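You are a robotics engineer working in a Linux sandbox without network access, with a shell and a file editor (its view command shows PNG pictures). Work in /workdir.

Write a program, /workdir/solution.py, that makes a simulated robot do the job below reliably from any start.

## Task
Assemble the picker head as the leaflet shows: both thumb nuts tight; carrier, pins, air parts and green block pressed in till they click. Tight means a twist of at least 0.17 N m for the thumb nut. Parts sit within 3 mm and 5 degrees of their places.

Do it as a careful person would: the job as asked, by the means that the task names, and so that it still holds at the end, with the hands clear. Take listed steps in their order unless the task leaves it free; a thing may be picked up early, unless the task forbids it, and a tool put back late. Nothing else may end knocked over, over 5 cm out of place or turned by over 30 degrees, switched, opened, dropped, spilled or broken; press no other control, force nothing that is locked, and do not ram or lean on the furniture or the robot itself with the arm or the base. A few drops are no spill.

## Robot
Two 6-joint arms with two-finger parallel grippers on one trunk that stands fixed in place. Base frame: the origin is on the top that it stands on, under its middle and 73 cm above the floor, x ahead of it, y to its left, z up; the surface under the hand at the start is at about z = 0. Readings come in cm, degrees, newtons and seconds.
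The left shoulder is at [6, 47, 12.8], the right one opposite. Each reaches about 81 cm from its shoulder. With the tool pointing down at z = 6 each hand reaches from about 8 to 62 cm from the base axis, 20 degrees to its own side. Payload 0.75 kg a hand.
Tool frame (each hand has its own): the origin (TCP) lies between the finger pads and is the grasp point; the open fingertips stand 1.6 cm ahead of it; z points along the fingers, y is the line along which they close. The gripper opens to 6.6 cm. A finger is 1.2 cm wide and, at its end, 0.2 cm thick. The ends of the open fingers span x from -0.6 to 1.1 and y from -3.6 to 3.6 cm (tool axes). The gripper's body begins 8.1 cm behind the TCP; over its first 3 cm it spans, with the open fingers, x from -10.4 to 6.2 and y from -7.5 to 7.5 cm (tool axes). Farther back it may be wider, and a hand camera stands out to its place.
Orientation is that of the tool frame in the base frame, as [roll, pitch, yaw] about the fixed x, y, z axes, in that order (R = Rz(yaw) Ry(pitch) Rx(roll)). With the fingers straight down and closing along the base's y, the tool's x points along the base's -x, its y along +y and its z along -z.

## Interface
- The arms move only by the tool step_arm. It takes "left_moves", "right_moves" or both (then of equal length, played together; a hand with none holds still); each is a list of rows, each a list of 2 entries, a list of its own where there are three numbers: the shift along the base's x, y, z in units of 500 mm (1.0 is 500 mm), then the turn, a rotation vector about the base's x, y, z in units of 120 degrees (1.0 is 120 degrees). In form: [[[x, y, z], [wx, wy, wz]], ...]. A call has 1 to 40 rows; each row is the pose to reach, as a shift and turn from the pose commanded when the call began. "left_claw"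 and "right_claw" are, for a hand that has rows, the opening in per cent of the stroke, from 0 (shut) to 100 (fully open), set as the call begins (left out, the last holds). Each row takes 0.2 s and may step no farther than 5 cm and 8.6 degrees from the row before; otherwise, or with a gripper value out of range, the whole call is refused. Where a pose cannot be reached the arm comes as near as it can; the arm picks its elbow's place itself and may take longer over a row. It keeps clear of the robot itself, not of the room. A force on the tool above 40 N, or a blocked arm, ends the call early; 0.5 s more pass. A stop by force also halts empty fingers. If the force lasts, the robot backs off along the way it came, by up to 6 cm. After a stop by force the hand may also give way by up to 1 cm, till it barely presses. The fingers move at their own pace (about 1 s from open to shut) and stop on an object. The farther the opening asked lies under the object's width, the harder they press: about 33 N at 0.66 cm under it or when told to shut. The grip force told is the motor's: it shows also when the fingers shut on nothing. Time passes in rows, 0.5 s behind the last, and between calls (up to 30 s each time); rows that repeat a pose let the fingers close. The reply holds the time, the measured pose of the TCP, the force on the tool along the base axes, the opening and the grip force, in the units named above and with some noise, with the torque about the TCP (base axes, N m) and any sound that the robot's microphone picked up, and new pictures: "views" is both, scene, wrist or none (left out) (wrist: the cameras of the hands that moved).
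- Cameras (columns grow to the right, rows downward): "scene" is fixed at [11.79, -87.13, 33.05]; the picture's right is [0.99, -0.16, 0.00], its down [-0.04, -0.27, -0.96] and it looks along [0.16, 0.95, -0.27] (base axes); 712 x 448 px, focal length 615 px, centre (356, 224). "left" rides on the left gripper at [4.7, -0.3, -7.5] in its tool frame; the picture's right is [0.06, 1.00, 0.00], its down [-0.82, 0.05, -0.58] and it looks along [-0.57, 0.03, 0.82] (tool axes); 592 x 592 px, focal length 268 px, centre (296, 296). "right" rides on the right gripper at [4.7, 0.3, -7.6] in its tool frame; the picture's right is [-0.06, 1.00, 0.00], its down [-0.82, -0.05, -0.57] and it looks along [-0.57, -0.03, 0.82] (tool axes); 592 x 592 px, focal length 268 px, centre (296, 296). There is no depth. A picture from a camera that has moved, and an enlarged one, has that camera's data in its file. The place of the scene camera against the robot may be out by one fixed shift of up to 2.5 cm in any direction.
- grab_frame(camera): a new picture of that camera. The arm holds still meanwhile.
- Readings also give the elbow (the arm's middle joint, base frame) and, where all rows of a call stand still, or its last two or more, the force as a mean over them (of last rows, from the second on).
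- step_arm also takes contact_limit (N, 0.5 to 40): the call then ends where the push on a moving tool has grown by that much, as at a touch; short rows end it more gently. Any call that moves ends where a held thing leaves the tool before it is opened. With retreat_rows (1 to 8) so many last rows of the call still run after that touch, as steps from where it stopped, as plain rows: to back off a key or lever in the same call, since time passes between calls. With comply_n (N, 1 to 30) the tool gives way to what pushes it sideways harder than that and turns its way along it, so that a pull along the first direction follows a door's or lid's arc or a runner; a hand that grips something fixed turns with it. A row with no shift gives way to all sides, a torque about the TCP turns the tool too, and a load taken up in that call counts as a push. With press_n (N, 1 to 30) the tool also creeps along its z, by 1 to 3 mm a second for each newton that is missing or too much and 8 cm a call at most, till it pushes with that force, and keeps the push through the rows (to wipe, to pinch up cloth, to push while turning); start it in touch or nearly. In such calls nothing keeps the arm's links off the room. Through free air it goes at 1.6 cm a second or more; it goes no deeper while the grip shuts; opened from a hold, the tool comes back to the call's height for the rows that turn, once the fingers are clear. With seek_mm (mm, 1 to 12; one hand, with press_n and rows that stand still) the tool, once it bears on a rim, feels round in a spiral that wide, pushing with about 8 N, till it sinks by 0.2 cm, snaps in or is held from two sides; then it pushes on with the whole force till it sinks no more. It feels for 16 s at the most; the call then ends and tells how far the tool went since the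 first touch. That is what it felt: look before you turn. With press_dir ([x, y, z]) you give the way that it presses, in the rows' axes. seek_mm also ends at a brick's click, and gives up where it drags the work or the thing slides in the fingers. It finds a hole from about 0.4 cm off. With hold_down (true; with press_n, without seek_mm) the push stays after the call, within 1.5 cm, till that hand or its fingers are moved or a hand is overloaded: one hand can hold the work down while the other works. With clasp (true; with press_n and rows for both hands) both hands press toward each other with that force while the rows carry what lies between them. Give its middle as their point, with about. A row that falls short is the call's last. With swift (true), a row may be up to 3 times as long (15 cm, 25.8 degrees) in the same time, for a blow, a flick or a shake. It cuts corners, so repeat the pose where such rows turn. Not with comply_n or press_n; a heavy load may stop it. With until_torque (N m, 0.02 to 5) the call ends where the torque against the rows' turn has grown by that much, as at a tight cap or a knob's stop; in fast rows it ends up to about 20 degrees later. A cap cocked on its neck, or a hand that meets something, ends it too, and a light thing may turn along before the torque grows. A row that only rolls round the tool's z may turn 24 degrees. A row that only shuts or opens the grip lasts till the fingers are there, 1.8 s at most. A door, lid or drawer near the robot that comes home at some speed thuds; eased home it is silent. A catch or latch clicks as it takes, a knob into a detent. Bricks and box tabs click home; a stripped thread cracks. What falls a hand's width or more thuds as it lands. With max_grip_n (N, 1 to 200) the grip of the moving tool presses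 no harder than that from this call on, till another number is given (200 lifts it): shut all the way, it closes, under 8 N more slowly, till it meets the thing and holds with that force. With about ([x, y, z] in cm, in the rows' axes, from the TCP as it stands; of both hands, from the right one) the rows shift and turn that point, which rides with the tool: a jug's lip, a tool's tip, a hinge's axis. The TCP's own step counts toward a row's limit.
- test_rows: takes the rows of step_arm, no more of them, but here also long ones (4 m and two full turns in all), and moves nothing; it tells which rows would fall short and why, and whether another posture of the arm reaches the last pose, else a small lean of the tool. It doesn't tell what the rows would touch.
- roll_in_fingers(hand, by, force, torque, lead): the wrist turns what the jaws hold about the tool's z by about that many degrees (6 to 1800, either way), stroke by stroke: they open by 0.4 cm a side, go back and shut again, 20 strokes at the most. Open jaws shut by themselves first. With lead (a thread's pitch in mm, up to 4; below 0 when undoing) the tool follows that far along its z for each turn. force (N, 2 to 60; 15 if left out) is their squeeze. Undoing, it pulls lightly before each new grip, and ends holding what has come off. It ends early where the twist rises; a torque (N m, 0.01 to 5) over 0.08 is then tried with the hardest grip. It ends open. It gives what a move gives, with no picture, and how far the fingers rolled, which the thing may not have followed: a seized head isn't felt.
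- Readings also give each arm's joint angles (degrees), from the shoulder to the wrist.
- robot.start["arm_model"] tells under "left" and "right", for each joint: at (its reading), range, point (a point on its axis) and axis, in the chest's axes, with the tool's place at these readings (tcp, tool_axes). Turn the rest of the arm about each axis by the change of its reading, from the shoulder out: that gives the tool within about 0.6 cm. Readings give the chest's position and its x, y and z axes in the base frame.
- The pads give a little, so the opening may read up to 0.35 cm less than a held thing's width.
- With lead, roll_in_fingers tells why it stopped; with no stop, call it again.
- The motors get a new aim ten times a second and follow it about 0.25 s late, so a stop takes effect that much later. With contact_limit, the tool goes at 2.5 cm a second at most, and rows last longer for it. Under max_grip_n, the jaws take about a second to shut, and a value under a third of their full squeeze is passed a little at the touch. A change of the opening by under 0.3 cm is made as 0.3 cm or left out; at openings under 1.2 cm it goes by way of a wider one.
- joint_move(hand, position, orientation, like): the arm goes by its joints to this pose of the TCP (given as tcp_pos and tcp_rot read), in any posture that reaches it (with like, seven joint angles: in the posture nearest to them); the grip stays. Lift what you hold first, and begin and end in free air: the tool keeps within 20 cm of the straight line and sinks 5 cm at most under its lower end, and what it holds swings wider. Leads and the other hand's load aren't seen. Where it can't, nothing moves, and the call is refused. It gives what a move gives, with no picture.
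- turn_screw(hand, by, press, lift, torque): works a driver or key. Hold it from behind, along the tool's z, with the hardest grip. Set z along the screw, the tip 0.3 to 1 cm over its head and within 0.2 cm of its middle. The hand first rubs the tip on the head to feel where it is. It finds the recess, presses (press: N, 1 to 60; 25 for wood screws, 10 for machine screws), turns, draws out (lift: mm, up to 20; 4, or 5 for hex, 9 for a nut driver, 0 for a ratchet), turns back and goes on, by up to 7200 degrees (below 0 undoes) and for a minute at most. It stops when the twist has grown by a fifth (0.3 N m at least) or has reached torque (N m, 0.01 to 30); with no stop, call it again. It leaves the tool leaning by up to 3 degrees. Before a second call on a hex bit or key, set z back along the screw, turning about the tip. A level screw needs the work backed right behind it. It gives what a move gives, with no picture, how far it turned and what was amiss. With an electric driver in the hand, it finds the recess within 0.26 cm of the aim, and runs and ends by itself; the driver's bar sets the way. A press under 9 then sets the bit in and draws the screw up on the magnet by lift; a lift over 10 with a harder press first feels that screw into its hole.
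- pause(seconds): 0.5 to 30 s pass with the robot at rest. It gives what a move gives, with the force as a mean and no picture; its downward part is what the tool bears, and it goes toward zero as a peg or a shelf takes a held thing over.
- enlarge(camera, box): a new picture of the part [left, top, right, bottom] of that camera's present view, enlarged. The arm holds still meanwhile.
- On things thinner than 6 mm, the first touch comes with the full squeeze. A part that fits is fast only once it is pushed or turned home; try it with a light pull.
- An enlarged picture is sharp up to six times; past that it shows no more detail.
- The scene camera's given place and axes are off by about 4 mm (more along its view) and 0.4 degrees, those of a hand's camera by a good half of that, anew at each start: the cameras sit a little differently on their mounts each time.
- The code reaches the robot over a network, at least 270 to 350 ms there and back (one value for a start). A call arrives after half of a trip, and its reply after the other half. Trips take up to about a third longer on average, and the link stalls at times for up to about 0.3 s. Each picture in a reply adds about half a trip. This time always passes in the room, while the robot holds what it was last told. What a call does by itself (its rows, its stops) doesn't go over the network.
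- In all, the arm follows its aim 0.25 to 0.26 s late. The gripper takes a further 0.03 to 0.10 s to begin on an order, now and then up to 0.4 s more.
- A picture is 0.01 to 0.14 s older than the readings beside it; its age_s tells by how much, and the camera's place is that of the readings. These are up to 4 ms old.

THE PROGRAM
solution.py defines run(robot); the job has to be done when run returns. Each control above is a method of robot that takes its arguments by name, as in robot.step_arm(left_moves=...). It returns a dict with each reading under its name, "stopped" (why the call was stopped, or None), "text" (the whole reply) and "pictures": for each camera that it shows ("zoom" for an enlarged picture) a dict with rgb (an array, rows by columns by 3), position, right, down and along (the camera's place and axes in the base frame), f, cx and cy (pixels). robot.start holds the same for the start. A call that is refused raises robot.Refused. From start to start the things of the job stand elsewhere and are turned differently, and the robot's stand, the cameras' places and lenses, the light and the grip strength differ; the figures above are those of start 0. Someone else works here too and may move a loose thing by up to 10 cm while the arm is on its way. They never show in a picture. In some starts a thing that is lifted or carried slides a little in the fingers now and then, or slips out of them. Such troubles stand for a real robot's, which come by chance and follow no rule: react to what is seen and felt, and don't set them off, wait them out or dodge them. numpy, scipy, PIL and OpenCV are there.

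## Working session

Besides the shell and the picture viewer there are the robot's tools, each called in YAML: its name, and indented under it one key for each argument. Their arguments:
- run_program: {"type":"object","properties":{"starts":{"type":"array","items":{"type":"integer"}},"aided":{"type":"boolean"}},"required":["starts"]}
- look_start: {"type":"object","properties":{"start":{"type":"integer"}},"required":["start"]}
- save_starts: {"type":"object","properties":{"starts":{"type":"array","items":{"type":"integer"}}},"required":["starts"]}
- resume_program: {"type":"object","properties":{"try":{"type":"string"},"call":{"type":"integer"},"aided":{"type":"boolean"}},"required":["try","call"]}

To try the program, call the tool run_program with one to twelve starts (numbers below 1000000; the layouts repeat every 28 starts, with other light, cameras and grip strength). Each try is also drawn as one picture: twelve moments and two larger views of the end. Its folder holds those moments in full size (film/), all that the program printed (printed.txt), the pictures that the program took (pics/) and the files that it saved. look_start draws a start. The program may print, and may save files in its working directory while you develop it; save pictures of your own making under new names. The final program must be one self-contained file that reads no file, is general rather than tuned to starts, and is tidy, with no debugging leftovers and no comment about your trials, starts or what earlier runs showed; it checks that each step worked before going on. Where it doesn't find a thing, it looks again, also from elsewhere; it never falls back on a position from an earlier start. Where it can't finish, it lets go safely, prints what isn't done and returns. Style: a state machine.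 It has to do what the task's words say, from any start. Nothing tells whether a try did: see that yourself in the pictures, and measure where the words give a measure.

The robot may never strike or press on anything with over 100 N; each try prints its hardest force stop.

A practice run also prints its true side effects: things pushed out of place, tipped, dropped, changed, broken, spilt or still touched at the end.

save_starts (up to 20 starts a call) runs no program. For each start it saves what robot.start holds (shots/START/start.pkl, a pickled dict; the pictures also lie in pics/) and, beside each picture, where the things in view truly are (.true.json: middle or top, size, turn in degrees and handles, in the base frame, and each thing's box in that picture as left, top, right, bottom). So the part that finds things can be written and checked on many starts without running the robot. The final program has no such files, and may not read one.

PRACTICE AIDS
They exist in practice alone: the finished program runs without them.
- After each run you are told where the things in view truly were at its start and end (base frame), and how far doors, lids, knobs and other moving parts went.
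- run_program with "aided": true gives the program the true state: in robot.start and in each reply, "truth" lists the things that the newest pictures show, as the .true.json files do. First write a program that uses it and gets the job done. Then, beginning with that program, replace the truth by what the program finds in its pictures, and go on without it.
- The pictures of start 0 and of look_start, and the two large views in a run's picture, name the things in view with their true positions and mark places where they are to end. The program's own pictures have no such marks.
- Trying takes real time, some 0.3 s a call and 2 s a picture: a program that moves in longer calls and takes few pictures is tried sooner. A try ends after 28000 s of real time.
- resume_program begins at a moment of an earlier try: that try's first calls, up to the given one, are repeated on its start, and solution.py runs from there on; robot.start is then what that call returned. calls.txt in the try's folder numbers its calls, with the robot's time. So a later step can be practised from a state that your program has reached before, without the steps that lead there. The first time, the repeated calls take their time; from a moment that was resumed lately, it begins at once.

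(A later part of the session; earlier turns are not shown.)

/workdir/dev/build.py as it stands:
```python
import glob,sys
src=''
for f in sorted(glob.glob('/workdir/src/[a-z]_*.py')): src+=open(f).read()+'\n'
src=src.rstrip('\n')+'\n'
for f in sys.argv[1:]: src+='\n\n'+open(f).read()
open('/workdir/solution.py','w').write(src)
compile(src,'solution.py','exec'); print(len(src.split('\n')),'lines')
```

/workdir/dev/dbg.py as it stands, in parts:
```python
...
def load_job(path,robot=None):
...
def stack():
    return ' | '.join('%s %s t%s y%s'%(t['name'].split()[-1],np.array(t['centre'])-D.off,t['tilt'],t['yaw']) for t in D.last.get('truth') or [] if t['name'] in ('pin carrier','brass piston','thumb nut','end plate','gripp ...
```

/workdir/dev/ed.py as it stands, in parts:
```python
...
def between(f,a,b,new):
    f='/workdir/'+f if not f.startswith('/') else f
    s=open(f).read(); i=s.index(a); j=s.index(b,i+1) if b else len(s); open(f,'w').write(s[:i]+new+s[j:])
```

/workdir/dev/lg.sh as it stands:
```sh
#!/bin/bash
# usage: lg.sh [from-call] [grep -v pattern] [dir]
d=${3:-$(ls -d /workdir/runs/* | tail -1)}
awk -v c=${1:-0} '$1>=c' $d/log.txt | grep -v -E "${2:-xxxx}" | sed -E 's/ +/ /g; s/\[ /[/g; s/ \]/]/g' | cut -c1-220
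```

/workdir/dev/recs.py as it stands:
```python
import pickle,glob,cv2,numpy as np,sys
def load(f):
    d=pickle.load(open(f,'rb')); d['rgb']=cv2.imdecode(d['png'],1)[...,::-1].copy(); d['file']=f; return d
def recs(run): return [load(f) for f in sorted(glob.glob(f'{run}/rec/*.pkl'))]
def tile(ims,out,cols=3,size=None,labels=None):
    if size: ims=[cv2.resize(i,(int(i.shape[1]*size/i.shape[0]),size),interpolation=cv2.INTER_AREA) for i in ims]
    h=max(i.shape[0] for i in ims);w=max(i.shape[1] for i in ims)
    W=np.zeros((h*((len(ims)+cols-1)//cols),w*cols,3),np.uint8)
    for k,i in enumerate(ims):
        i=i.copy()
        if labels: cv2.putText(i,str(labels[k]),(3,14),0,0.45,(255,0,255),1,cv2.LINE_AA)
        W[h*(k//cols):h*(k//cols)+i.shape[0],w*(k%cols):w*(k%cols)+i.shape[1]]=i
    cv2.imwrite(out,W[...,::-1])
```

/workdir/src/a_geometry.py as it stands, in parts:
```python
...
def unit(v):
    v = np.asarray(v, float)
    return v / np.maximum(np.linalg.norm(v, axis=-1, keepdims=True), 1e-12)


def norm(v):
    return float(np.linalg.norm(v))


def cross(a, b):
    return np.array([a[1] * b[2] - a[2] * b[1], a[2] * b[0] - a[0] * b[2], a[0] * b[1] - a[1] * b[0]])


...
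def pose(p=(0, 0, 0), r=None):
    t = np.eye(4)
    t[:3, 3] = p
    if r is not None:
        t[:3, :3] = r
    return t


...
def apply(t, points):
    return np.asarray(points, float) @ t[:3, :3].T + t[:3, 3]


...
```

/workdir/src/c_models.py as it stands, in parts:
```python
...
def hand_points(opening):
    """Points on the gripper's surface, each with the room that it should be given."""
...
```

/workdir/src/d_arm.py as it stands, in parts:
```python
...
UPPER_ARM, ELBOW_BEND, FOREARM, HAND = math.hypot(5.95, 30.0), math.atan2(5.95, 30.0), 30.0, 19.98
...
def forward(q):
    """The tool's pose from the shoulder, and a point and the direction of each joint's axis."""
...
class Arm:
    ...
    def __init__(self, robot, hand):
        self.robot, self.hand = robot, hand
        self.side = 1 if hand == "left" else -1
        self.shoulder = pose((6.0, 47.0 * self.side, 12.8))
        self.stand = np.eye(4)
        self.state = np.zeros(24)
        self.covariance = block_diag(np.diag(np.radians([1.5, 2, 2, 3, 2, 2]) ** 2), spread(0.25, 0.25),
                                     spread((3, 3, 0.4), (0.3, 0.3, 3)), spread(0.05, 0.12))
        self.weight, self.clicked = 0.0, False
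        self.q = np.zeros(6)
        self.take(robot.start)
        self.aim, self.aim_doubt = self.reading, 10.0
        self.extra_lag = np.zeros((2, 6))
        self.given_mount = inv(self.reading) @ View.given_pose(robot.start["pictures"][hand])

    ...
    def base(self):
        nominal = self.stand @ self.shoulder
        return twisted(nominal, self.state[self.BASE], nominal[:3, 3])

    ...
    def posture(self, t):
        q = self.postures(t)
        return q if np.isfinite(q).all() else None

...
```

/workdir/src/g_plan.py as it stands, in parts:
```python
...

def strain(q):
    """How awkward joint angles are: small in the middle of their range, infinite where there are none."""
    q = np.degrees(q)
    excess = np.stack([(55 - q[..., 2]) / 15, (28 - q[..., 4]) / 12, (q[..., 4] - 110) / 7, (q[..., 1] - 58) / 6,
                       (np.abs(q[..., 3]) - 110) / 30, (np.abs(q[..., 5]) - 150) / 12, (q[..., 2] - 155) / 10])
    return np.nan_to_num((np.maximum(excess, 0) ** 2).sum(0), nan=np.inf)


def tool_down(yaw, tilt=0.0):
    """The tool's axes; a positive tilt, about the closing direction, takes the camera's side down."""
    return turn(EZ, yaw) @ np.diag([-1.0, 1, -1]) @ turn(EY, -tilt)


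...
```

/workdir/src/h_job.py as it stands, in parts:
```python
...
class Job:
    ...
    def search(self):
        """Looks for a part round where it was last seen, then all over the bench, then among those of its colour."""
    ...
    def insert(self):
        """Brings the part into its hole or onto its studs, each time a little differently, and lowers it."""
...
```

```bash
cd /workdir; grep -n "FAILED" runs/052_start{121,117,118}/log.txt | cut -c1-150; c=$(grep -m1 FAILED runs/052_start121/log.txt | awk '{print $1}'); sh dev/lg.sh $((c-22)) 'localise|agree|found' runs/052_start121 | awk -v c=$c '$1<c+45' | cut -c1-180 | grep -v "grip \|STEADY\|PLAN" | head -60
```

```text
runs/052_start121/log.txt:724: 511 1262s FAILED 1 Trouble('something lies where it was to be laid down') -> recover
runs/052_start117/log.txt:911: 713 1757s FAILED 1 Trouble('it does not click') -> recover
runs/052_start117/log.txt:925: 724 1780s FAILED 2 'it had to be laid aside' -> search
runs/052_start117/log.txt:963: 750 1834s FAILED 3 Trouble('the fingers missed it') -> recover
runs/052_start118/log.txt:120:  76  266s FAILED 1 Trouble('the fingers missed it') -> recover
runs/052_start118/log.txt:747: 531 1333s FAILED 1 'it is not where it was' -> search
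 489 1221s twist 0.34 q6 -75 [-0.05 -4.51 10.88] F [2. -4. -0.] 2.32 TRUE-est [0. 0. -0.] tilt 0 yaw 4.0
 490 1222s twist 0.39 q6 -71 [-0.08 -4.52 10.88] F [2. -3. -1.] 2.34 TRUE-est [0. 0. -0.] tilt 0 yaw 2.0
 490 1222s RELEASE thumb nut 
 493 1228s slide l [-0.08 -4.52 16.4] err [0.03 -0.02 0.42 -0.62 -0.45 -0.02] F [2. -1. 0.] 
 493 1228s VERIFY thumb nut 
 495 1228s seated 0.88 miss [0.05 0.01 -0.09 -0.39 0.98 -0.] TRUE-est [0. 0. -0.] tilt 0 yaw 2.0 cpu 0.3
 495 1228s CHOOSE thumb nut 13:59
 495 1228s leg thumb nut left cost 10.9 final 0 pick [-20.88 8.87 1.71] z[-0.34 0.37 -0.86] x[-0.59 0.63 0.5] open 4.0 place [-13.76 -26.56 2.69] z[0.75 -0.43 -0.5] x[-0.43 0.25 -0
 495 1228s APPROACH thumb nut 
 498 1234s recognise thumb nut [-21.29 9.32 0.8] z[-0. 0.01 -1.] x[1. -0.02 -0.] TRUE-est [-0.1 -0. 0.] tilt 180 yaw -68.0 cpu 0.8
 498 1234s leg thumb nut left cost 10.8 final 0 pick [-20.86 8.86 1.67] z[-0.35 0.37 -0.86] x[-0.6 0.62 0.5] open 4.0 place [-13.76 -26.56 2.69] z[0.75 -0.43 -0.5] x[-0.43 0.25 -0.
 498 1234s GRASP thumb nut 
 500 1241s slide l [-20.86 8.86 3.67] err [-0.07 -0.02 0.03 -0.04 -0.08 -0.09] F [0. 0. -4.] 
 501 1243s slide l [-20.86 8.86 2.37] err [-0. -0.02 0.07 -0.1 0.11 0.02] F [1. -3. -2.] 
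 502 1245s slide l [-20.86 8.86 1.67] err [0.01 -0.06 0.12 0.09 -0.07 0.07] F [2. -5. -0.] 
 504 1249s slide l [-20.82 8.78 7.48] err [-0.04 -0.01 0.22 -0.61 -0.13 0.08] F [-2. 6. -3.] TRUE-est [-0.04 0.02 -0.01] tilt 179 yaw -68.0
 504 1249s CARRY thumb nut 
 505 1256s SET_DOWN thumb nut 
 507 1256s held 0.86 change [-0.02 0.01 -0.01 -0.16 -0.14 0.59] cpu 0.2
 507 1256s miss [-12.86 -31.49 -4.85 45.04 78.15 -0.] TRUE-est [-0.14 0.09 -0.05] tilt 90 yaw -120.0
 508 1259s slide l [-13.86 -26.52 3.56] err [-0.03 0.01 0.56 0.22 0.31 0.2] F [0. 6. 4.] TRUE-est [-0.06 0.08 -0.11] tilt 90 yaw -120.0
 509 1260s slide l [-13.86 -26.52 3.56] err [-0.04 0.01 0.53 0.22 0.2 0.09] F [0. 3. 3.] TRUE-est [-0.15 0.08 -0.09] tilt 90 yaw -120.0
 510 1261s slide l [-13.86 -26.52 2.71] err [-0.05 0.04 1.34 0.31 0.27 0.17] F [0. 2. 4.] TRUE-est [-0.14 0.05 -0.04] tilt 90 yaw -120.0
 511 1262s slide l [-13.82 -26.54 2.46] err [-0.1 0.07 1.56 0.36 0.24 0.16] F [-0. 3. 4.] TRUE-est [-0.13 0.05 -0.01] tilt 90 yaw -120.0
 511 1262s FAILED 1 Trouble('something lies where it was to be laid down') -> recover
 511 1262s RECOVER thumb nut 
 513 1266s slide l [-14. -26.31 7.21] err [-0.14 0.16 -0.11 1.06 0.11 -0.14] F [-1. -16. -2.] TRUE-est [-0.11 0.1 -0.08] tilt 91 yaw -117.0
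 515 1266s held 0.85 change [-0. 0. 0. 0.44 0. -1.02] cpu 0.2
 515 1266s miss [-13.29 -31.07 -3.33 46.16 79.19 -0.] TRUE-est [-0.11 0.07 -0.07] tilt 92 yaw -117.0
 515 1266s leg thumb nut left cost 6.8 final 0 pick [-14.14 -26.12 6.99] z[0.74 -0.41 -0.53] x[-0.44 0.29 -0.85] open 6.6 place [-13.85 17.5 2.76] z[0.75 0.43 -0.5] x[-0.43 -0.25 -
 515 1266s CARRY thumb nut 
 516 1274s SET_DOWN thumb nut 
 518 1274s held 0.86 change [0.03 0. -0.03 0.58 -0.35 -1.08] cpu 0.2
 518 1274s miss [-13.09 13.61 -4.49 -44.81 77.8 0.] TRUE-est [-0.11 -0.11 -0.01] tilt 90 yaw -60.0
 519 1278s slide l [-13.81 17.52 3.57] err [-0.09 -0.07 -0.04 -0.03 0.23 0.01] F [0. -4. -3.] TRUE-est [-0.1 -0.03 -0.02] tilt 90 yaw -59.0
 520 1280s slide l [-13.81 17.52 2.72] err [-0.05 -0.07 0.11 -0.09 0.31 0.01] F [-1. -3. -1.] TRUE-est [-0.05 -0.03 -0.12] tilt 91 yaw -59.0
 521 1282s slide l [-13.81 17.52 2.72] err [-0.04 -0.07 0.11 -0.06 -0.03 -0.15] F [-2. -3. -0.] TRUE-est [-0.06 -0.02 -0.12] tilt 90 yaw -60.0
 524 1288s slide l [-13.85 17.41 8.33] err [-0.06 -0.01 0.14 -0.61 0.36 0.02] F [2. 6. -1.] 
 524 1288s leg thumb nut left cost 4.4 final 0 pick [-12.33 18.33 2.69] z[-0.61 -0.35 -0.71] x[0.61 0.35 -0.71] open 4.0 place [-13.49 9.28 2.45] z[0.61 -0.35 -0.71] x[0.61 -0.35 0
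 524 1288s APPROACH thumb nut 
 528 1300s recognise thumb nut [-13.26 17.87 2.05] z[0.87 0.49 -0.] x[-0.3 0.54 0.78] TRUE-est [0.1 0. 0.1] tilt 90 yaw -60.0 cpu 0.4
 528 1300s leg thumb nut left cost 4.5 final 0 pick [-12.55 18.27 2.61] z[-0.62 -0.35 -0.71] x[0.62 0.35 -0.71] open 4.0 place [-13.49 9.28 2.45] z[0.61 -0.35 -0.71] x[0.61 -0.35 0
 528 1300s GRASP thumb nut 
 530 1306s slide l [-12.55 18.27 4.61] err [-0.03 -0.01 0.07 -0.02 0.2 0.04] F [-0. 1. -3.] 
 531 1308s slide l [-12.55 18.27 3.31] err [-0.08 -0.06 0.09 -0.08 0.28 -0.06] F [-2. 2. -2.] 
 532 1310s slide l [-12.55 18.27 2.61] err [0.05 0.01 0.08 -0.1 0.04 -0.21] F [4. -0. -1.] 
 534 1314s slide l [-12.53 18.3 7.14] err [0.02 0.02 0.15 -0.13 -0.45 0.01] F [-2. -1. -2.] TRUE-est [0.14 -0.01 -0.05] tilt 89 yaw -62.0
 534 1314s CARRY thumb nut 
 535 1323s SET_DOWN thumb nut 
 537 1323s held 0.86 change [-0.02 0.02 0.22 -2.71 8.46 2.17] cpu 0.2
 537 1323s miss [-12.91 4.25 -5.23 -4.54 -6.82 -0.] TRUE-est [-0.19 0.15 0.23] tilt 0 yaw 165.0
 538 1327s slide l [-13.53 9.32 3.55] err [-0.04 -0.03 -0.02 0.2 0.02 0.16] F [0. -1. -4.] TRUE-est [-0.16 0.12 0.29] tilt 8 yaw 166.0
 539 1328s slide l [-13.53 9.32 2.7] err [0.02 -0.06 0.03 0.01 -0.15 0.1] F [-1. -2. -2.] TRUE-est [-0.12 0.06 0.29] tilt 8 yaw 166.0
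 542 1334s slide l [-13.52 9.25 8.24] err [-0.05 0.01 0.03 0.02 -0.19 -0.04] F [-1. 1. -1.] 
 542 1334s leg thumb nut left cost 0.2 final 1 pick [-12.98 8.94 2.66] z[0. 0. -1.] x[1. 0.06 0.] open 4.0 place [0. 4.5 11.25] z[0. 0. -1.] x[0. 1. 0.] cpu 0.0
 542 1334s APPROACH thumb nut 
 545 1337s recognise thumb nut [-13.25 9.1 1.59] z[-0. -0. 1.] x[-0.15 0.99 -0.] TRUE-est [0.1 -0. 0.] tilt 0 yaw 166.0 cpu 0.4
 545 1337s leg thumb nut left cost 0.0 final 1 pick [-13.26 9.1 2.64] z[0. 0. -1.] x[0.99 0.15 0.] open 4.0 place [0. 4.5 11.25] z[0. 0. -1.] x[0. 1. 0.] cpu 0.0
 545 1337s GRASP thumb nut 
 547 1343s slide l [-13.26 9.1 4.64] err [0.05 -0.05 0.02 -0.1 -0.12 0.11] F [0. -1. -0.] 
```

```bash
cd /workdir; sed -n 1,60p src/d_arm.py; sed -n 100,150p src/d_arm.py; grep -n "^ *51[0-3] " runs/052_start121/calls.txt | cut -c1-400
```

```text
# ----------------------------------------------------------------------------
# An arm: its kinematics, their calibration against the bench, and its moves.
# ----------------------------------------------------------------------------

UPPER_ARM, ELBOW_BEND, FOREARM, HAND = math.hypot(5.95, 30.0), math.atan2(5.95, 30.0), 30.0, 19.98
LINKS = (((0, 0, 0), EZ), ((0, 0, 0), EY), ((5.95, 0, 30), EY), ((0, 0, 20), EZ), ((0, 0, 10), EY), ((0, 0, HAND), EZ))
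LOWEST = np.radians([-170, -100, 18, -165, 4, -170])
HIGHEST = np.radians([170, 68, 173, 165, 122, 170])
STIFFNESS = np.degrees([1.6, 2.07, 3.15, 0.55, 1.2, 0.14])
LOAD_SHARE, LINK_WEIGHT = 0.53, 2.4
REST = 3
LEAST_STEP = np.radians([0.04, 0.06, 0.06, 0.1, 0.08, 0.2])
STROKE = 6.6


class Trouble(Exception):
    """A step has not worked."""


def unhindered(reply):
    if reply["stopped"]:
        raise Trouble(reply["stopped"])


def forward(q):
    """The tool's pose from the shoulder, and a point and the direction of each joint's axis."""
    p, r, points, axes = np.zeros(3), np.eye(3), [], []
    for angle, (link, axis) in zip(q, LINKS):
        p = p + r @ link
        r = r @ rot(axis * angle)
        points.append(p)
        axes.append(r @ axis)
    return pose(p, r), np.array(points), np.array(axes)


def inverse(t):
    """Joint angles for tool poses from the shoulder, with the wrist bent downward; NaN where out of reach."""
    wrist = t[..., :3, 3] - HAND * t[..., :3, 2]
    level = np.hypot(wrist[..., 0], wrist[..., 1])
    cosine = (level ** 2 + wrist[..., 2] ** 2 - UPPER_ARM ** 2 - FOREARM ** 2) / (2 * UPPER_ARM * FOREARM)
    bend = np.where(np.abs(cosine) < 1, np.arccos(np.clip(cosine, -1, 1)), np.nan)
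    waist = np.arctan2(wrist[..., 1], wrist[..., 0])
    lean = np.arctan2(level, wrist[..., 2]) - np.arctan2(FOREARM * np.sin(bend), UPPER_ARM + FOREARM * np.cos(bend))
    c1, s1, c2, s2 = (f(a)[..., None] for a in (waist, lean + bend) for f in (np.cos, np.sin))
    out = c1 * t[..., 0, :3] + s1 * t[..., 1, :3]
    x, y, z = c2 * out - s2 * t[..., 2, :3], c1 * t[..., 1, :3] - s1 * t[..., 0, :3], s2 * out + c2 * t[..., 2, :3]
    return np.stack([waist, lean - ELBOW_BEND, bend + ELBOW_BEND, np.arctan2(y[..., 2], x[..., 2]),
                     np.arccos(np.clip(z[..., 2], -1, 1)), np.arctan2(z[..., 1], -z[..., 0])], -1)


def about(point, frame, centre):
    """Turns a twist about point, in the axes of frame, into the same twist about centre."""
    return np.block([[frame, skew(point - centre) @ frame], [np.zeros((3, 3)), frame]])


class Arm:
    """Joint angles q are as the motors read them; tool() and camera() are the true poses on the bench."""

    OFFSETS, MOUNT, BASE, DRIFT = slice(0, 6), slice(6, 12), slice(12, 18), slice(18, 24)
            t, points, axes = forward(q)
            jacobian = np.r_[np.cross(axes, t[:3, 3] - points).T / 20, axes.T]
            miss = twist_between(self.shoulder @ t, reading) / (20, 20, 20, 1, 1, 1)
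            q = q + np.linalg.solve(jacobian.T @ jacobian + 0.01 * np.eye(6), jacobian.T @ miss)
        return q

    def base(self):
        nominal = self.stand @ self.shoulder
        return twisted(nominal, self.state[self.BASE], nominal[:3, 3])

    def mount(self):
        return twisted(self.given_mount, self.state[self.MOUNT], self.given_mount[:3, 3])

    def tool(self, q=None):
        t = self.base() @ forward((self.q if q is None else q) + self.state[self.OFFSETS])[0]
        return twisted(t, self.state[self.DRIFT], t[:3, 3])

    def camera(self):
        return self.tool() @ self.mount()

    def sensitivity(self, centre):
        """How the camera shifts and turns about centre with each calibrated quantity."""
        base = self.base()
        t, points, axes = forward(self.q + self.state[self.OFFSETS])
        t, points, axes = base @ t, apply(base, points), axes @ base[:3, :3].T
        return np.c_[np.r_[np.cross(axes, centre - points).T, axes.T],
                     about(apply(t, self.given_mount[:3, 3]), t[:3, :3], centre),
                     about(base[:3, 3], np.eye(3), centre), about(t[:3, 3], np.eye(3), centre)]

    def learn(self, sensitivity, change, information):
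        """A Kalman step: a fit with this information has moved the camera by change from where it was expected."""
        link = self.covariance @ sensitivity.T
        expected = sensitivity @ link
        self.state += link @ np.linalg.solve(expected, change)
        self.covariance -= link @ information @ np.linalg.solve(np.eye(6) + expected @ information, link.T)
        self.covariance = (self.covariance + self.covariance.T) / 2

    def postures(self, t):
        """Joint angles that bring the tool to the true poses t, NaN where there are none."""
        t = np.array(t)
        t[..., :3, 3] -= self.state[self.DRIFT][:3]
        t[..., :3, :3] = rot(-self.state[self.DRIFT][3:]) @ t[..., :3, :3]
        q = inverse(inv(self.base()) @ t) - self.state[self.OFFSETS]
        return np.where(((q > LOWEST) & (q < HIGHEST)).all(-1, keepdims=True), q, np.nan)

    def posture(self, t):
        q = self.postures(t)
        return q if np.isfinite(q).all() else None

    # Moves

510:510 1261.1 s step_arm
511:511 1262.2 s step_arm
512:512 1263.7 s step_arm
513:513 1266.2 s step_arm
```

```bash
cd /workdir; cat > /tmp/m1.py <<'EOF'
exec(open('/workdir/dev/p1.py').read())
import re
R=[]
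for d in sorted(glob.glob('/workdir/runs/05[0-2]_*')+glob.glob('/workdir/runs/04[56]_*')):
    fs=sorted(glob.glob(d+'/st/*_choose.pkl'))
    if not fs: continue
    try: job=load_job(fs[0])[0]
    except Exception as e: print(d,e); continue
    w=job.world; mast=w.arms[0].stand[:2,3]
    for l in open(d+'/log.txt'):
        if ' leg ' not in l: continue
        arm=w.arms[' right ' in l]; vs=[np.array([float(x) for x in m.split()]) for m in re.findall(r'\[(.*?)\]',l)]
        for name,(p,z,x) in (('pick',vs[:3]),('place',vs[3:6])):
            z=unit(z); y=unit(cross(z,x)); t=pose(p,np.array([cross(y,z),y,z]).T)
            q=arm.posture(t)
            if q is None: continue
            pts=apply(arm.base(),forward(q)[1])
            seg=lambda a,b:min(norm((a+(b-a)*s)[:2]-mast) for s in np.linspace(0,1,21))
            R.append((min(seg(pts[2],pts[4]),seg(pts[4],pts[5])),seg(pts[2],pts[4]),seg(pts[4],pts[5]),d.split('/')[-1],l.split()[0],name,arm.hand,pts[4].round(0)))
R.sort(key=lambda r:r[0])
for r in R[:22]: print('%.1f fore %.1f hand %.1f'%r[:3],*r[3:])
print(len(R))
EOF
python /tmp/m1.py; sed -n 150,285p src/d_arm.py
```

```text
3.5 fore 3.5 hand 12.2 052_start121 515 pick left [-30. -18.  18.]
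3.6 fore 3.6 hand 12.7 050_start65 732 pick left [-30. -18.  13.]
3.6 fore 3.6 hand 12.8 050_start65 736 pick left [-29. -18.  13.]
3.7 fore 3.7 hand 12.3 052_start121 403 place left [-30. -18.  13.]
3.7 fore 3.7 hand 12.3 052_start121 495 place left [-30. -18.  13.]
3.7 fore 3.7 hand 12.3 052_start121 498 place left [-30. -18.  13.]
6.7 fore 6.7 hand 11.7 051_start98 263 pick left [-25. -17.  24.]
6.8 fore 6.8 hand 11.7 051_start98 267 pick left [-25. -17.  24.]
6.9 fore 22.2 hand 6.9 046_start29 316 pick left [-14.   6.  16.]
7.0 fore 22.1 hand 7.0 046_start29 312 pick left [-15.   6.  16.]
7.1 fore 22.3 hand 7.1 052_start113 281 pick left [-15.   6.  16.]
7.1 fore 7.1 hand 12.2 050_start65 270 pick left [-25. -16.  24.]
7.1 fore 7.1 hand 12.2 050_start65 274 pick left [-25. -16.  24.]
7.2 fore 22.3 hand 7.2 052_start113 278 pick left [-15.   6.  16.]
7.2 fore 7.2 hand 14.1 051_start98 572 pick left [-25. -20.  21.]
7.4 fore 7.4 hand 12.3 052_start121 230 pick left [-25. -16.  24.]
7.5 fore 7.5 hand 12.4 045_start9 243 pick left [-25. -16.  24.]
7.5 fore 7.5 hand 12.4 052_start121 234 pick left [-25. -16.  24.]
7.6 fore 7.6 hand 12.5 045_start9 239 pick left [-25. -16.  24.]
8.2 fore 8.2 hand 10.2 050_start59 89 pick right [-23.  -3.  17.]
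8.2 fore 8.2 hand 14.1 045_start14 539 pick left [-24. -19.  21.]
8.2 fore 8.2 hand 12.7 045_start7 230 pick left [-25. -13.  17.]
4032

    def call(self, name, **arguments):
        reply = getattr(self.robot, name)(**arguments)
        self.take(reply)
        heard = " ".join(line for line in reply["text"].split("\n") if "heard" in line)
        for sound in re.findall("snap|click|pop", heard):
            self.clicked = sound != "pop"
        return reply

    def friction(self, q):
        """How far each joint's aim must lead it to move it backward and forward."""
        lever = UPPER_ARM * math.sin(q[1] + ELBOW_BEND) + FOREARM * math.sin(q[1] + q[2])
        torques = np.array([[-0.23, -0.7 - 0.05 * lever, -1.55, -0.085, -0.31, -0.025],
                            [0.23, 0.37 + 0.027 * lever, 1.35, 0.085, 0.31, 0.025]])
        return torques / STIFFNESS + self.extra_lag

    def lag(self):
        """How far each joint's aim leads it now against its friction, by the force reading."""
        _, points, axes = forward(self.q)
        force = self.force + self.weight * EZ
        return -(axes * (np.cross(points[4] - points, force) / 100 + self.torque)).sum(1) / STIFFNESS

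    def twist(self):
        """The torque that works against a clockwise turn of the tool."""
        return -self.torque @ self.reading[:3, 2]

    def giving(self, q, point=FINGERTIP):
        """How far each joint gives way to a newton that bears down on this point of the tool."""
        t, points, axes = forward(q + self.state[self.OFFSETS])
        return LOAD_SHARE * (axes * np.cross(apply(t, point) - points, -EZ)).sum(1) / 100 / STIFFNESS

    def commanded(self, q, lead):
        """The commanded pose whose joints lead q by this much, once the arm's own weight has had its share."""
        t, points, axes = forward(q)
        for middle, joints in (((points[1] + points[2]) / 2, 2), ((points[2] + points[4]) / 2, 4),
                               (points[4] + 8 * t[:3, 2], 6)):
            torques = (axes * np.cross(middle - points, -EZ)).sum(1) * (np.arange(6) < joints)
            lead = lead - LINK_WEIGHT * torques / 100 / STIFFNESS
        q = q + lead
        q[2] = max(q[2], ELBOW_BEND + 0.06)
        return self.shoulder @ forward(q)[0]

    def find_aim(self, heading):
        """Corrects the record of the commanded pose, once the joints have moved freely this way and come to rest."""
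        lag, limits = self.lag(), self.friction(self.q)
        middle = limits.mean(0)
        faint = np.array([1, 0, 0, 1, 0, 1], bool)
        lag = np.where(faint, np.where(heading != 0, middle, np.clip(lag, *limits)), lag)
        self.extra_lag += 0.4 * np.clip(lag - middle, -0.012, 0.012) * (heading == [[-1], [1]])
        lag -= self.weight * self.giving(self.q)
        gain = self.aim_doubt / (self.aim_doubt + 1)
        self.aim, self.aim_doubt = blend(self.aim, self.commanded(self.q, lag), gain), gain

    def send(self, aims, **options):
        """Plays commanded poses as the rows of one call."""
        rows = [twist_between(self.aim, aim) for aim in aims]
        self.aim_doubt += 0.05 + norm(rows[-1] * (0.03, 0.03, 0.03, 1, 1, 1)) ** 2
        rows = [[(row[:3] / 50).tolist(), (np.degrees(row[3:]) / 120).tolist()] for row in rows]
        reply = self.call("step_arm", **{self.hand + "_moves": rows}, **options)
        self.aim = aims[-1]
        if reply["stopped"] or "press_n" in options:
            self.aim, self.aim_doubt = self.reading, 10.0
        return reply

    def aim_for(self, q, heading, extra=0.0):
        """The commanded pose that brings the joints to q, each turning its way against friction and the load."""
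        low, high = self.friction(q)
        return self.commanded(q, (high + low) / 2 + heading * (high - low) / 2 - self.weight * self.giving(q) + extra)

    def play(self, aims, stride=4.9, **options):
        """Goes through commanded poses, in as many rows and calls as that takes."""
        rows = [self.aim]
        for aim in aims:
            step = twist_between(rows[-1], aim)
            count = math.ceil(max(norm(step[:3]) / stride, math.degrees(norm(step[3:])) / 8.4, 1e-3))
            rows += [blend(rows[-1], aim, (k + 1) / count) for k in range(count)]
        for first in range(1, len(rows), 40):
            reply = self.send(rows[first:first + 40], **options)
            if reply["stopped"]:
                break
        return reply

    def follow(self, path, pace=3.5, free=True, **options):
        """Moves through joint angles. Each joint's aim runs ahead of it by as much as its friction holds it back.

        In free air that lead is taken off at the end, or the joints would creep on.
        """
        aims, q, before = [], self.q, self.q
        for goal in path:
            heading = np.sign(goal - q) * (np.abs(goal - q) > LEAST_STEP)
            q = np.where(heading != 0, goal, q)
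            aims.append(self.aim_for(q, heading))
        aims += aims[-1:] * REST + [self.aim_for(q, np.zeros(6))] * free
        reply = self.play(aims, min(1.35 * pace + 1, 4.9), **options)
        if free and not reply["stopped"]:
            self.find_aim(heading * (np.abs(self.q - before) > np.radians(0.2)))
        return reply

    def push(self, point, force, over=None, sink=0.15):
        """Pushes straight down at a point, leading each joint so that the tool keeps its lean.

        The tool is drawn sideways toward the pose over, if one is given.
        """
        tool = self.tool()
        lower = self.posture(lifted(tool, -sink))
        if lower is None:
            raise Trouble("out of reach")
        heading = np.clip((lower - self.q) / np.abs(lower - self.q).max() * 10, -1, 1)
        lead = force * self.giving(self.q, apply(inv(tool), point))
        if over is not None:
            lead += 1.5 * np.nan_to_num(self.postures(lifted(over, tool[2, 3] - over[2, 3])) - self.q)
        return self.play([self.aim_for(lower, heading, lead)] * 3, 0.8)

    def relax(self, force=0.0):
        """Takes the push off the tool where it stands, all but this much."""
        return self.play([self.aim_for(self.q, np.zeros(6), force * self.giving(self.q))] * 2, 1.5)

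    def line(self, target, pace=3.5):
        """Joint angles along the straight line to a true pose, or None if it leaves the arm's reach."""
        start = self.tool()
        step = twist_between(start, target)
        count = math.ceil(max(norm(step[:3]) / pace, math.degrees(norm(step[3:])) / 6, 1e-3))
        path = [self.q]
        for k in range(count):
            path.append(self.posture(blend(start, target, (k + 1) / count)))
            if path[-1] is None or np.abs(path[-1] - path[-2]).max() > 1.0:
                return None
        return path[1:]

    def slide(self, target, pace=1.0, **options):
        """Moves along a straight line."""
        path = self.line(target, pace)
        if path is None:
            raise Trouble("out of reach")
        unhindered(self.follow(path, pace, **options))
```

```bash
cd /workdir; cat > /tmp/e.py <<'EOF'
import sys; sys.path.insert(0,'/workdir/dev'); from ed import *
g='src/g_plan.py'
between(g,'def strain(q)','def tool_down','''def mast_gap(q):
    """How far the forearm passes from the mast between the shoulders, seen from above."""
    reach = UPPER_ARM * np.sin(q[..., 1] + ELBOW_BEND) + FOREARM * np.sin(q[..., 1] + q[..., 2])
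    ahead, inward = np.cos(q[..., 0]), np.abs(np.sin(q[..., 0]))
    along, across = SHOULDER[1] * inward - SHOULDER[0] * ahead, SHOULDER[1] * ahead + SHOULDER[0] * inward
    return np.hypot(np.maximum(along - reach, 0), np.maximum(across, 0))


def strain(q):
    """How awkward joint angles are: small in the middle of their range, infinite where there are none."""
    gap, q = mast_gap(q), np.degrees(q)
    excess = np.stack([(55 - q[..., 2]) / 15, (28 - q[..., 4]) / 12, (q[..., 4] - 110) / 7, (q[..., 1] - 58) / 6,
                       (np.abs(q[..., 3]) - 110) / 30, (np.abs(q[..., 5]) - 150) / 12, (q[..., 2] - 155) / 10,
                       (8 - gap) / 1.2])
    return np.nan_to_num((np.maximum(excess, 0) ** 2).sum(0), nan=np.inf)


''')
d='src/d_arm.py'
sub(d,'pose((6.0, 47.0 * self.side, 12.8))','pose(SHOULDER * (1, self.side, 1))')
sub(d,'UPPER_ARM, ELBOW_BEND, FOREARM, HAND =','SHOULDER = np.array([6.0, 47.0, 12.8])\nUPPER_ARM, ELBOW_BEND, FOREARM, HAND =')
EOF
python /tmp/e.py; python dev/build.py dev/dbg.py; sh dev/lg.sh 700 'localise|agree|found' runs/052_start117 | awk '$1<790' | cut -c1-175 | grep -v "STEADY\|PLAN\|APPROACH" | head -75
```

```text
2858 lines
 700 1737s held 0.80 change [0. 0. -0. -1.78 -0.18 -6.] cpu 0.2
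 700 1737s host 0.89 [-0.11 -0.06 0. -0.23 0.19 -0.05] TRUE-est [0. 0.1 -0.1] tilt 0 yaw 90.0
 700 1737s miss [0.07 0.09 1.53 0.25 0.05 -0.] TRUE-est [0.08 0.01 -0.05] tilt 0 yaw -60.0
 700 1737s INSERT pin 
 701 1741s slide r [1.14 1.18 16.44] err [-0.01 -0.05 -0.15 -0.25 0.18 0.12] F [-5. -8. -4.] TRUE-est [0.06 0.05 -0.1] tilt 0 yaw -60.0
 702 1742s slide r [1.14 1.18 15.59] err [-0.02 -0.04 0.53 0.43 -0.27 0.11] F [15. 22. 6.] TRUE-est [0.06 0.04 -0.13] tilt 1 yaw -60.0
 702 1742s PRESS pin 
 703 1744s push 4 miss [-0.18 -0.28 1. -0.24 0.17 0.] F [-9. -12. -7.] TRUE-est [0.03 -0.02 -0.02] tilt 6 yaw -60.0
 704 1746s push 8 miss [-0.14 -0.19 1.04 0.03 0.04 -0.] F [1. 2. 3.] TRUE-est [-0.01 -0.01 -0.06] tilt 6 yaw -60.0
 705 1747s push 12 miss [-0.19 -0.3 0.82 -0.47 0.38 0.] F [-11. -14. -3.] TRUE-est [0.04 0. -0.05] tilt 5 yaw -60.0
 706 1749s push 16 miss [-0.14 -0.27 0.58 -0.42 0.25 0.] F [4. 5. 10.] TRUE-est [-0.01 -0.03 -0.11] tilt 10 yaw -60.0
 707 1750s push 20 miss [-0.09 -0.27 0.41 -0.24 0.17 0.] F [2. 3. 16.] TRUE-est [-0.07 -0.03 -0.03] tilt 10 yaw -60.0
 708 1752s push 24 miss [-0.08 -0.25 0.35 -0.15 0.12 0.] F [9. 13. 25.] TRUE-est [-0.08 -0.05 -0.07] tilt 10 yaw -61.0
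 709 1754s push 28 miss [-0.1 -0.26 0.19 -0.24 0.17 0.] F [4. 5. 24.] TRUE-est [-0.06 -0.04 0.09] tilt 11 yaw -61.0
 710 1756s ! step_arm stopped in row 4 (right hand): the force on the tool passed its limit at 40 N (the readings are from after the stop); the commanded pose is now the measu
 710 1756s push 32 miss [-0.08 -0.22 -0.21 -0.38 0.34 -0.] F [10. 13. 34.] TRUE-est [0.03 0.02 0.48] tilt 11 yaw -61.0
 713 1757s held 0.76 change [-0.02 0.01 -0.66 -0.23 -12.12 -3.48] cpu 0.2
 713 1757s host 0.90 [-0.05 -0.02 0.01 -0.7 0.25 -0.14] TRUE-est [0.1 0. -0.] tilt 2 yaw 90.0
 713 1757s miss [-0.26 -0.42 0.48 10.41 -6.02 0.03] TRUE-est [0.04 0.07 -0.1] tilt 11 yaw -61.0
 713 1757s FAILED 1 Trouble('it does not click') -> recover
 713 1757s RECOVER pin 
 715 1762s slide r [1.06 0.99 16.95] err [0.03 0.04 0.78 0.45 -0.43 0.04] F [-4. -7. -8.] TRUE-est [0.08 0.09 -0.18] tilt 12 yaw -60.0
 717 1762s held 0.80 change [-0.02 -0.01 0.02 0.29 0.21 6.45] cpu 0.2
 717 1762s host 0.87 [-0.02 0.02 0.01 -0.99 0.43 -0.04] TRUE-est [0. 0.1 -0.] tilt 2 yaw 90.0
 717 1762s miss [-0.23 -0.4 3.21 11.16 -6.61 0.03] TRUE-est [0.08 0.09 -0.11] tilt 12 yaw -60.0
 717 1762s LAY_ASIDE pin 
 719 1771s slide r [-12.95 -26.91 3.8] err [0.02 -0.05 0.05 0.09 -0.16 -0.13] F [-4. -2. -3.] TRUE-est [-0.02 0.05 -0.09] tilt 12 yaw -61.0
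 720 1772s slide r [-12.95 -26.91 2.95] err [-0.03 -0.03 0.11 0.18 -0.2 -0.12] F [-5. -2. 1.] TRUE-est [0.03 0.03 -0.1] tilt 12 yaw -61.0
 721 1774s slide r [-12.95 -26.91 2.95] err [0.25 0.23 0.15 0.36 -0.29 -0.13] F [3. 2. -2.] TRUE-est [0.05 0.07 -0.04] tilt 12 yaw -61.0
 723 1777s grip 1.76 -> 1.77 0.1
 724 1780s slide r [-12.63 -26.63 8.65] err [0.16 0.18 0.15 0.46 -0.44 -0.22] F [-1. -0. -0.] 
 724 1780s FAILED 2 'it had to be laid aside' -> search
 724 1780s SEARCH pin 
 727 1788s sightings pin 0.87[-13.6 -28.5 1.3] 0.61[-10.6 -36.9 0.5] 0.57[-10. -36.2 1.5] 0.56[-15.7 -26.7 1.3] cpu 3
 730 1797s recognise pin [-13.59 -28.56 1.37] z[-0.46 -0.89 -0.01] x[0.89 -0.46 -0.01] TRUE-est [-0. 0.1 -0.1] tilt 90 yaw -28.0 cpu 1.5
 732 1797s host 0.89 [-0.06 0.06 -0.04 -1.46 0.85 0.01] TRUE-est [0.1 0. 0.] tilt 2 yaw 90.0
 733 1803s slide l [0.01 1.97 12.45] err [-0.07 0.07 -0.01 -0.45 0.9 -0.14] F [-3. 2. -0.] 
 735 1803s host 0.87 [-0.06 0.05 -0.02 -0.55 0.88 -0.21] TRUE-est [0.1 -0.1 0.] tilt 1 yaw 90.0
 735 1803s leg pin right cost 6.5 final 1 pick [-13.74 -28.85 2.2] z[0.23 0.45 -0.86] x[0.4 0.76 0.51] open 2.6 place [0.52 0.91 14.9] z[0.74 0.43 -0.52] x[-0.45 -0.26 -0.86] 
 739 1817s recognise pin [-13.6 -28.54 1.42] z[-0.46 -0.89 -0.01] x[0.89 -0.46 -0.06] TRUE-est [-0. 0. -0.1] tilt 90 yaw -28.0 cpu 1.1
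 739 1817s leg pin right cost 5.5 final 1 pick [-13.74 -28.82 2.24] z[0.23 0.45 -0.86] x[0.4 0.76 0.51] open 2.6 place [0.52 0.91 14.9] z[0.74 0.43 -0.52] x[-0.45 -0.26 -0.86]
 739 1817s GRASP pin 
 740 1820s grip 2.60 -> 2.58 0.0
 741 1822s slide r [-13.74 -28.82 4.24] err [-0.03 0.02 1.14 -0.26 0.09 0.37] F [2. -0. 7.] 
 742 1823s slide r [-13.74 -28.82 4.24] err [-0.04 0.02 1.1 -0.35 0.13 0.37] F [2. -1. 8.] 
 743 1824s slide r [-13.72 -28.83 3.99] err [-0.09 0.01 1.28 -0.35 0.13 0.37] F [1. -1. 7.] 
 744 1825s slide r [-13.68 -28.83 3.99] err [-0.15 0. 1.25 -0.33 0.21 0.42] F [1. -2. 7.] 
 745 1826s slide r [-13.74 -28.82 2.94] err [-0.1 -0.02 2.28 -0.41 0.25 0.42] F [0. -2. 6.] 
 746 1827s slide r [-13.68 -28.81 2.69] err [-0.65 -0.32 2.28 -1.25 1.77 0.5] F [4. 3. 2.] 
 747 1829s slide r [-13.74 -28.82 2.24] err [-1.1 -0.72 2.64 -2.17 3.27 0.31] F [2. 2. 4.] 
 748 1830s slide r [-13.49 -28.57 1.99] err [-1.68 -1.19 2.66 -3.27 4.1 0.23] F [3. -2. 6.] 
 749 1832s slide r [-13.49 -28.57 1.99] err [-2.22 -1.55 2.2 -4.3 5.1 0.03] F [1. -1. 7.] 
 750 1834s grip 0.00 -> 0.00 22.0
 750 1834s FAILED 3 Trouble('the fingers missed it') -> recover
 750 1834s RECOVER pin 
 752 1836s grip 0.80 -> 0.81 0.0
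 753 1839s slide r [-18. -31.86 10.75] err [-1.96 -1.4 1.49 -3.64 4.43 0.26] F [-1. -2. 0.] 
 753 1839s SEARCH pin 
 755 1843s sightings pin 0.84[-13.6 -28.5 1.4] 0.81[-13.1 -27.6 1.3] 0.67[-11.5 -38.9 0.5] 0.28[-4.5 -19.2 2.2] cpu 2
 758 1852s recognise pin [-13.58 -28.47 1.27] z[-0.47 -0.87 -0.15] x[0.72 -0.27 -0.64] TRUE-est [-0. -0. 0.] tilt 90 yaw -28.0 cpu 1.2
 760 1852s host 0.88 [-0.05 0.07 -0.02 -0.57 0.83 -0.23] TRUE-est [0. 0. 0.] tilt 1 yaw 90.0
 760 1852s leg pin right cost 9.7 final 0 pick [-13.18 -27.72 2.52] z[0.01 0.02 -1.] x[-0.47 -0.88 -0.02] open 2.6 place [-12.34 -27.79 2.48] z[-0.08 0.1 -0.99] x[-0.64 0.76 0
 763 1866s recognise pin [-13.59 -28.51 1.36] z[-0.46 -0.89 0.] x[0.74 -0.39 -0.55] TRUE-est [-0. 0. -0.1] tilt 90 yaw -28.0 cpu 1.6
 763 1866s leg pin right cost 6.8 final 1 pick [-13.47 -28.27 2.52] z[0.23 0.44 -0.87] x[-0.4 -0.77 -0.5] open 2.6 place [0.23 0.76 14.34] z[0.74 0.42 -0.52] x[0.45 0.26 0.86]
 766 1873s recognise pin [-13.6 -28.53 1.43] z[-0.46 -0.89 0.] x[0.66 -0.35 -0.66] TRUE-est [0. 0. -0.1] tilt 90 yaw -28.0 cpu 1.5
 766 1873s leg pin right cost 5.4 final 1 pick [-13.48 -28.3 2.59] z[0.23 0.44 -0.87] x[-0.4 -0.77 -0.5] open 2.6 place [0.23 0.76 14.34] z[0.74 0.42 -0.52] x[0.45 0.26 0.86] 
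 766 1873s GRASP pin 
 767 1878s grip 2.60 -> 2.61 0.1
 768 1880s slide r [-13.48 -28.3 4.59] err [-0.07 -0.03 -0.18 -0.2 0.13 -0.11] F [-1. 2. -2.] 
 769 1882s slide r [-13.48 -28.3 3.29] err [-0.07 -0.05 -0.08 -0.23 0.19 0.02] F [2. -2. -2.] 
 770 1884s slide r [-13.48 -28.3 2.59] err [-0.09 -0.05 0.07 -0.15 0.05 -0.23] F [1. -3. -1.] 
 771 1886s grip 0.00 -> 0.96 28.6
 772 1888s slide r [-13.52 -28.33 7.79] err [-0.08 0.08 0.16 0.19 -0.17 0.21] F [2. 1. 1.] TRUE-est [0.11 0.04 -0.06] tilt 90 yaw -27.0
 772 1888s CARRY pin 
 775 1896s held 0.90 change [0. -0.01 0.04 0.62 0.05 -0.64] cpu 0.2
```

```bash
cd /workdir; grep -n "def hand_points" -B2 -A22 src/c_models.py; cat > /tmp/m2.py <<'EOF'
exec(open('/workdir/dev/p1.py').read())
import re
R=[]
for d in sorted(glob.glob('/workdir/runs/05[0-2]_*')+glob.glob('/workdir/runs/04[56]_*')):
    fs=sorted(glob.glob(d+'/st/*_choose.pkl'))
    if not fs: continue
    job=load_job(fs[0])[0]; w=job.world
    lines=open(d+'/log.txt').read().split('\n'); leg=None
    for i,l in enumerate(lines):
        if ' leg ' in l: leg=l
        m=re.match(r'\s*\d+\s+\d+s (GRASP|SET_DOWN)',l)
        if not m: continue
        arm=w.arms[' right ' in leg]; vs=[np.array([float(x) for x in m.split()]) for m in re.findall(r'\[(.*?)\]',leg)]
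        p,z,x=vs[:3] if m.group(1)=='GRASP' else vs[3:6]
        z=unit(z); y=unit(cross(z,x)); t=pose(p,np.array([cross(y,z),y,z]).T)
        q=arm.posture(t)
        if q is None: continue
        errs=[]
        for k in lines[i+1:i+14]:
            if re.match(r'\s*\d+\s+\d+s [A-Z_]{4,} ',k): break
            e=re.search(r'err \[(.*?)\]',k)
            if e: errs.append(norm([float(v) for v in e.group(1).split()][:3]))
        pts,wanted=hand_points(3.0); P=apply(t,pts); r=np.linalg.norm(P[:,:2]-arm.base()[:2,3],axis=1); j=r.argmin()
        R.append((r[j],P[j,2],np.degrees(q[2]),np.degrees(q[1]),max(errs[:-1] or [0]),d.split('/')[-1],l.split()[0],m.group(1),arm.hand))
for r in sorted(R)[:14]: print('r %.1f z %.1f elbow %.0f sh %.0f err %.2f'%r[:5],*r[5:])
print()
for r in sorted(R,key=lambda r:-r[4])[:10]: print('r %.1f z %.1f elbow %.0f sh %.0f err %.2f'%r[:5],*r[5:])
print()
for r in sorted(R,key=lambda r:-r[2])[:8]: print('r %.1f z %.1f elbow %.0f sh %.0f err %.2f'%r[:5],*r[5:])
EOF
python /tmp/m2.py
```

```text
168-
169-@functools.lru_cache(maxsize=None)
170:def hand_points(opening):
171-    """Points on the gripper's surface, each with the room that it should be given."""
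172-    slabs = finger_slabs(opening)
173-    points = [slab_points(wedge, 0.5, (0, 0.06, 0.13, 0.2, 0.28, 0.37)) for wedge in slabs[::2]]
174-    points += [slab_points(wedge, 0.9, (0.48, 0.6, 0.73, 0.86, 0.99)) for wedge in slabs[::2]]
175-    points = np.vstack(points + [slab_points(slab, 1.4) for slab in slabs[1::2] + body_slabs()])
176-    return points, np.interp(-points[:, 2], (-1.6, 0, 4, 9), (0.03, 0.12, 0.4, 0.8))
177-
178-
179-def finger_outline(opening):
180-    """The fingers' edges as the hand's camera sees them."""
181-    s = Shape(0.08)
182-    far_tip, near_tip = np.array([-0.157, -0.02, 1.608]), np.array([0.816, -0.02, 1.608])
183-    lines = ((far_tip, np.array([-1.86, 0.463, -3.0])), (far_tip, near_tip),
184-             (near_tip + (0, 0.2, 0), np.array([0.816 + 0.48, 1.385, -0.93])))
185-    for side in (1, -1):
186-        for ends in lines:
187-            a, b = ((end + (0, opening / 2, 0)) * (1, side, 1) for end in ends)
188-            s.line(a + 0.04 * (b - a), b - 0.1 * (b - a), -EZ, -EZ, weight=1 if ends is not lines[1] else 3)
189-    return s
r 9.9 z 21.2 elbow 158 sh -15 err 3.36 052_start117 739 GRASP right
r 10.6 z 21.7 elbow 157 sh -15 err 0.20 052_start117 766 GRASP right
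r 11.0 z 14.4 elbow 149 sh -19 err 0.11 045_start3 247 GRASP left
r 11.3 z 14.3 elbow 149 sh -19 err 0.10 045_start3 229 GRASP left
r 11.3 z 14.3 elbow 149 sh -19 err 0.17 050_start59 293 GRASP left
r 12.1 z 15.1 elbow 150 sh -20 err 0.12 045_start14 319 GRASP left
r 12.1 z 15.1 elbow 150 sh -20 err 0.20 051_start98 336 GRASP left
r 12.5 z 10.6 elbow 147 sh -10 err 0.14 045_start12 238 SET_DOWN right
r 13.1 z 14.6 elbow 146 sh -16 err 0.16 050_start65 336 GRASP left
r 13.2 z 14.7 elbow 145 sh -16 err 0.08 052_start121 293 GRASP left
r 13.3 z 13.9 elbow 147 sh -17 err 0.11 051_start98 354 GRASP left
r 13.3 z 14.7 elbow 145 sh -15 err 0.12 045_start9 305 GRASP left
r 13.4 z 9.5 elbow 142 sh 6 err 0.15 045_start12 249 GRASP right
r 13.6 z 14.5 elbow 143 sh -12 err 0.35 052_start120 261 GRASP left

r 9.9 z 21.2 elbow 158 sh -15 err 3.36 052_start117 739 GRASP right
r 36.7 z 12.9 elbow 96 sh 24 err 2.62 051_start93 124 SET_DOWN right
r 50.5 z 11.7 elbow 56 sh 57 err 1.34 052_start121 505 SET_DOWN left
r 36.2 z 12.1 elbow 101 sh 22 err 1.14 045_start13 72 GRASP right
r 37.1 z 11.9 elbow 96 sh 25 err 1.08 045_start13 131 GRASP right
r 28.5 z 11.0 elbow 121 sh 10 err 1.06 052_start118 69 GRASP right
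r 42.9 z 12.1 elbow 66 sh 42 err 1.01 046_start34 135 GRASP right
r 36.1 z 10.0 elbow 103 sh 24 err 0.94 045_start13 177 GRASP right
r 36.3 z 10.2 elbow 100 sh 26 err 0.93 045_start13 156 GRASP right
r 28.5 z 11.1 elbow 121 sh 10 err 0.93 051_start90 73 GRASP right

r 9.9 z 21.2 elbow 158 sh -15 err 3.36 052_start117 739 GRASP right
r 10.6 z 21.7 elbow 157 sh -15 err 0.20 052_start117 766 GRASP right
r 14.2 z 18.3 elbow 152 sh -2 err 0.35 050_start65 558 GRASP left
r 14.2 z 24.1 elbow 150 sh -15 err 0.14 045_start13 346 GRASP right
r 12.1 z 15.1 elbow 150 sh -20 err 0.12 045_start14 319 GRASP left
r 12.1 z 15.1 elbow 150 sh -20 err 0.20 051_start98 336 GRASP left
r 11.0 z 14.4 elbow 149 sh -19 err 0.11 045_start3 247 GRASP left
r 11.3 z 14.3 elbow 149 sh -19 err 0.17 050_start59 293 GRASP left
```

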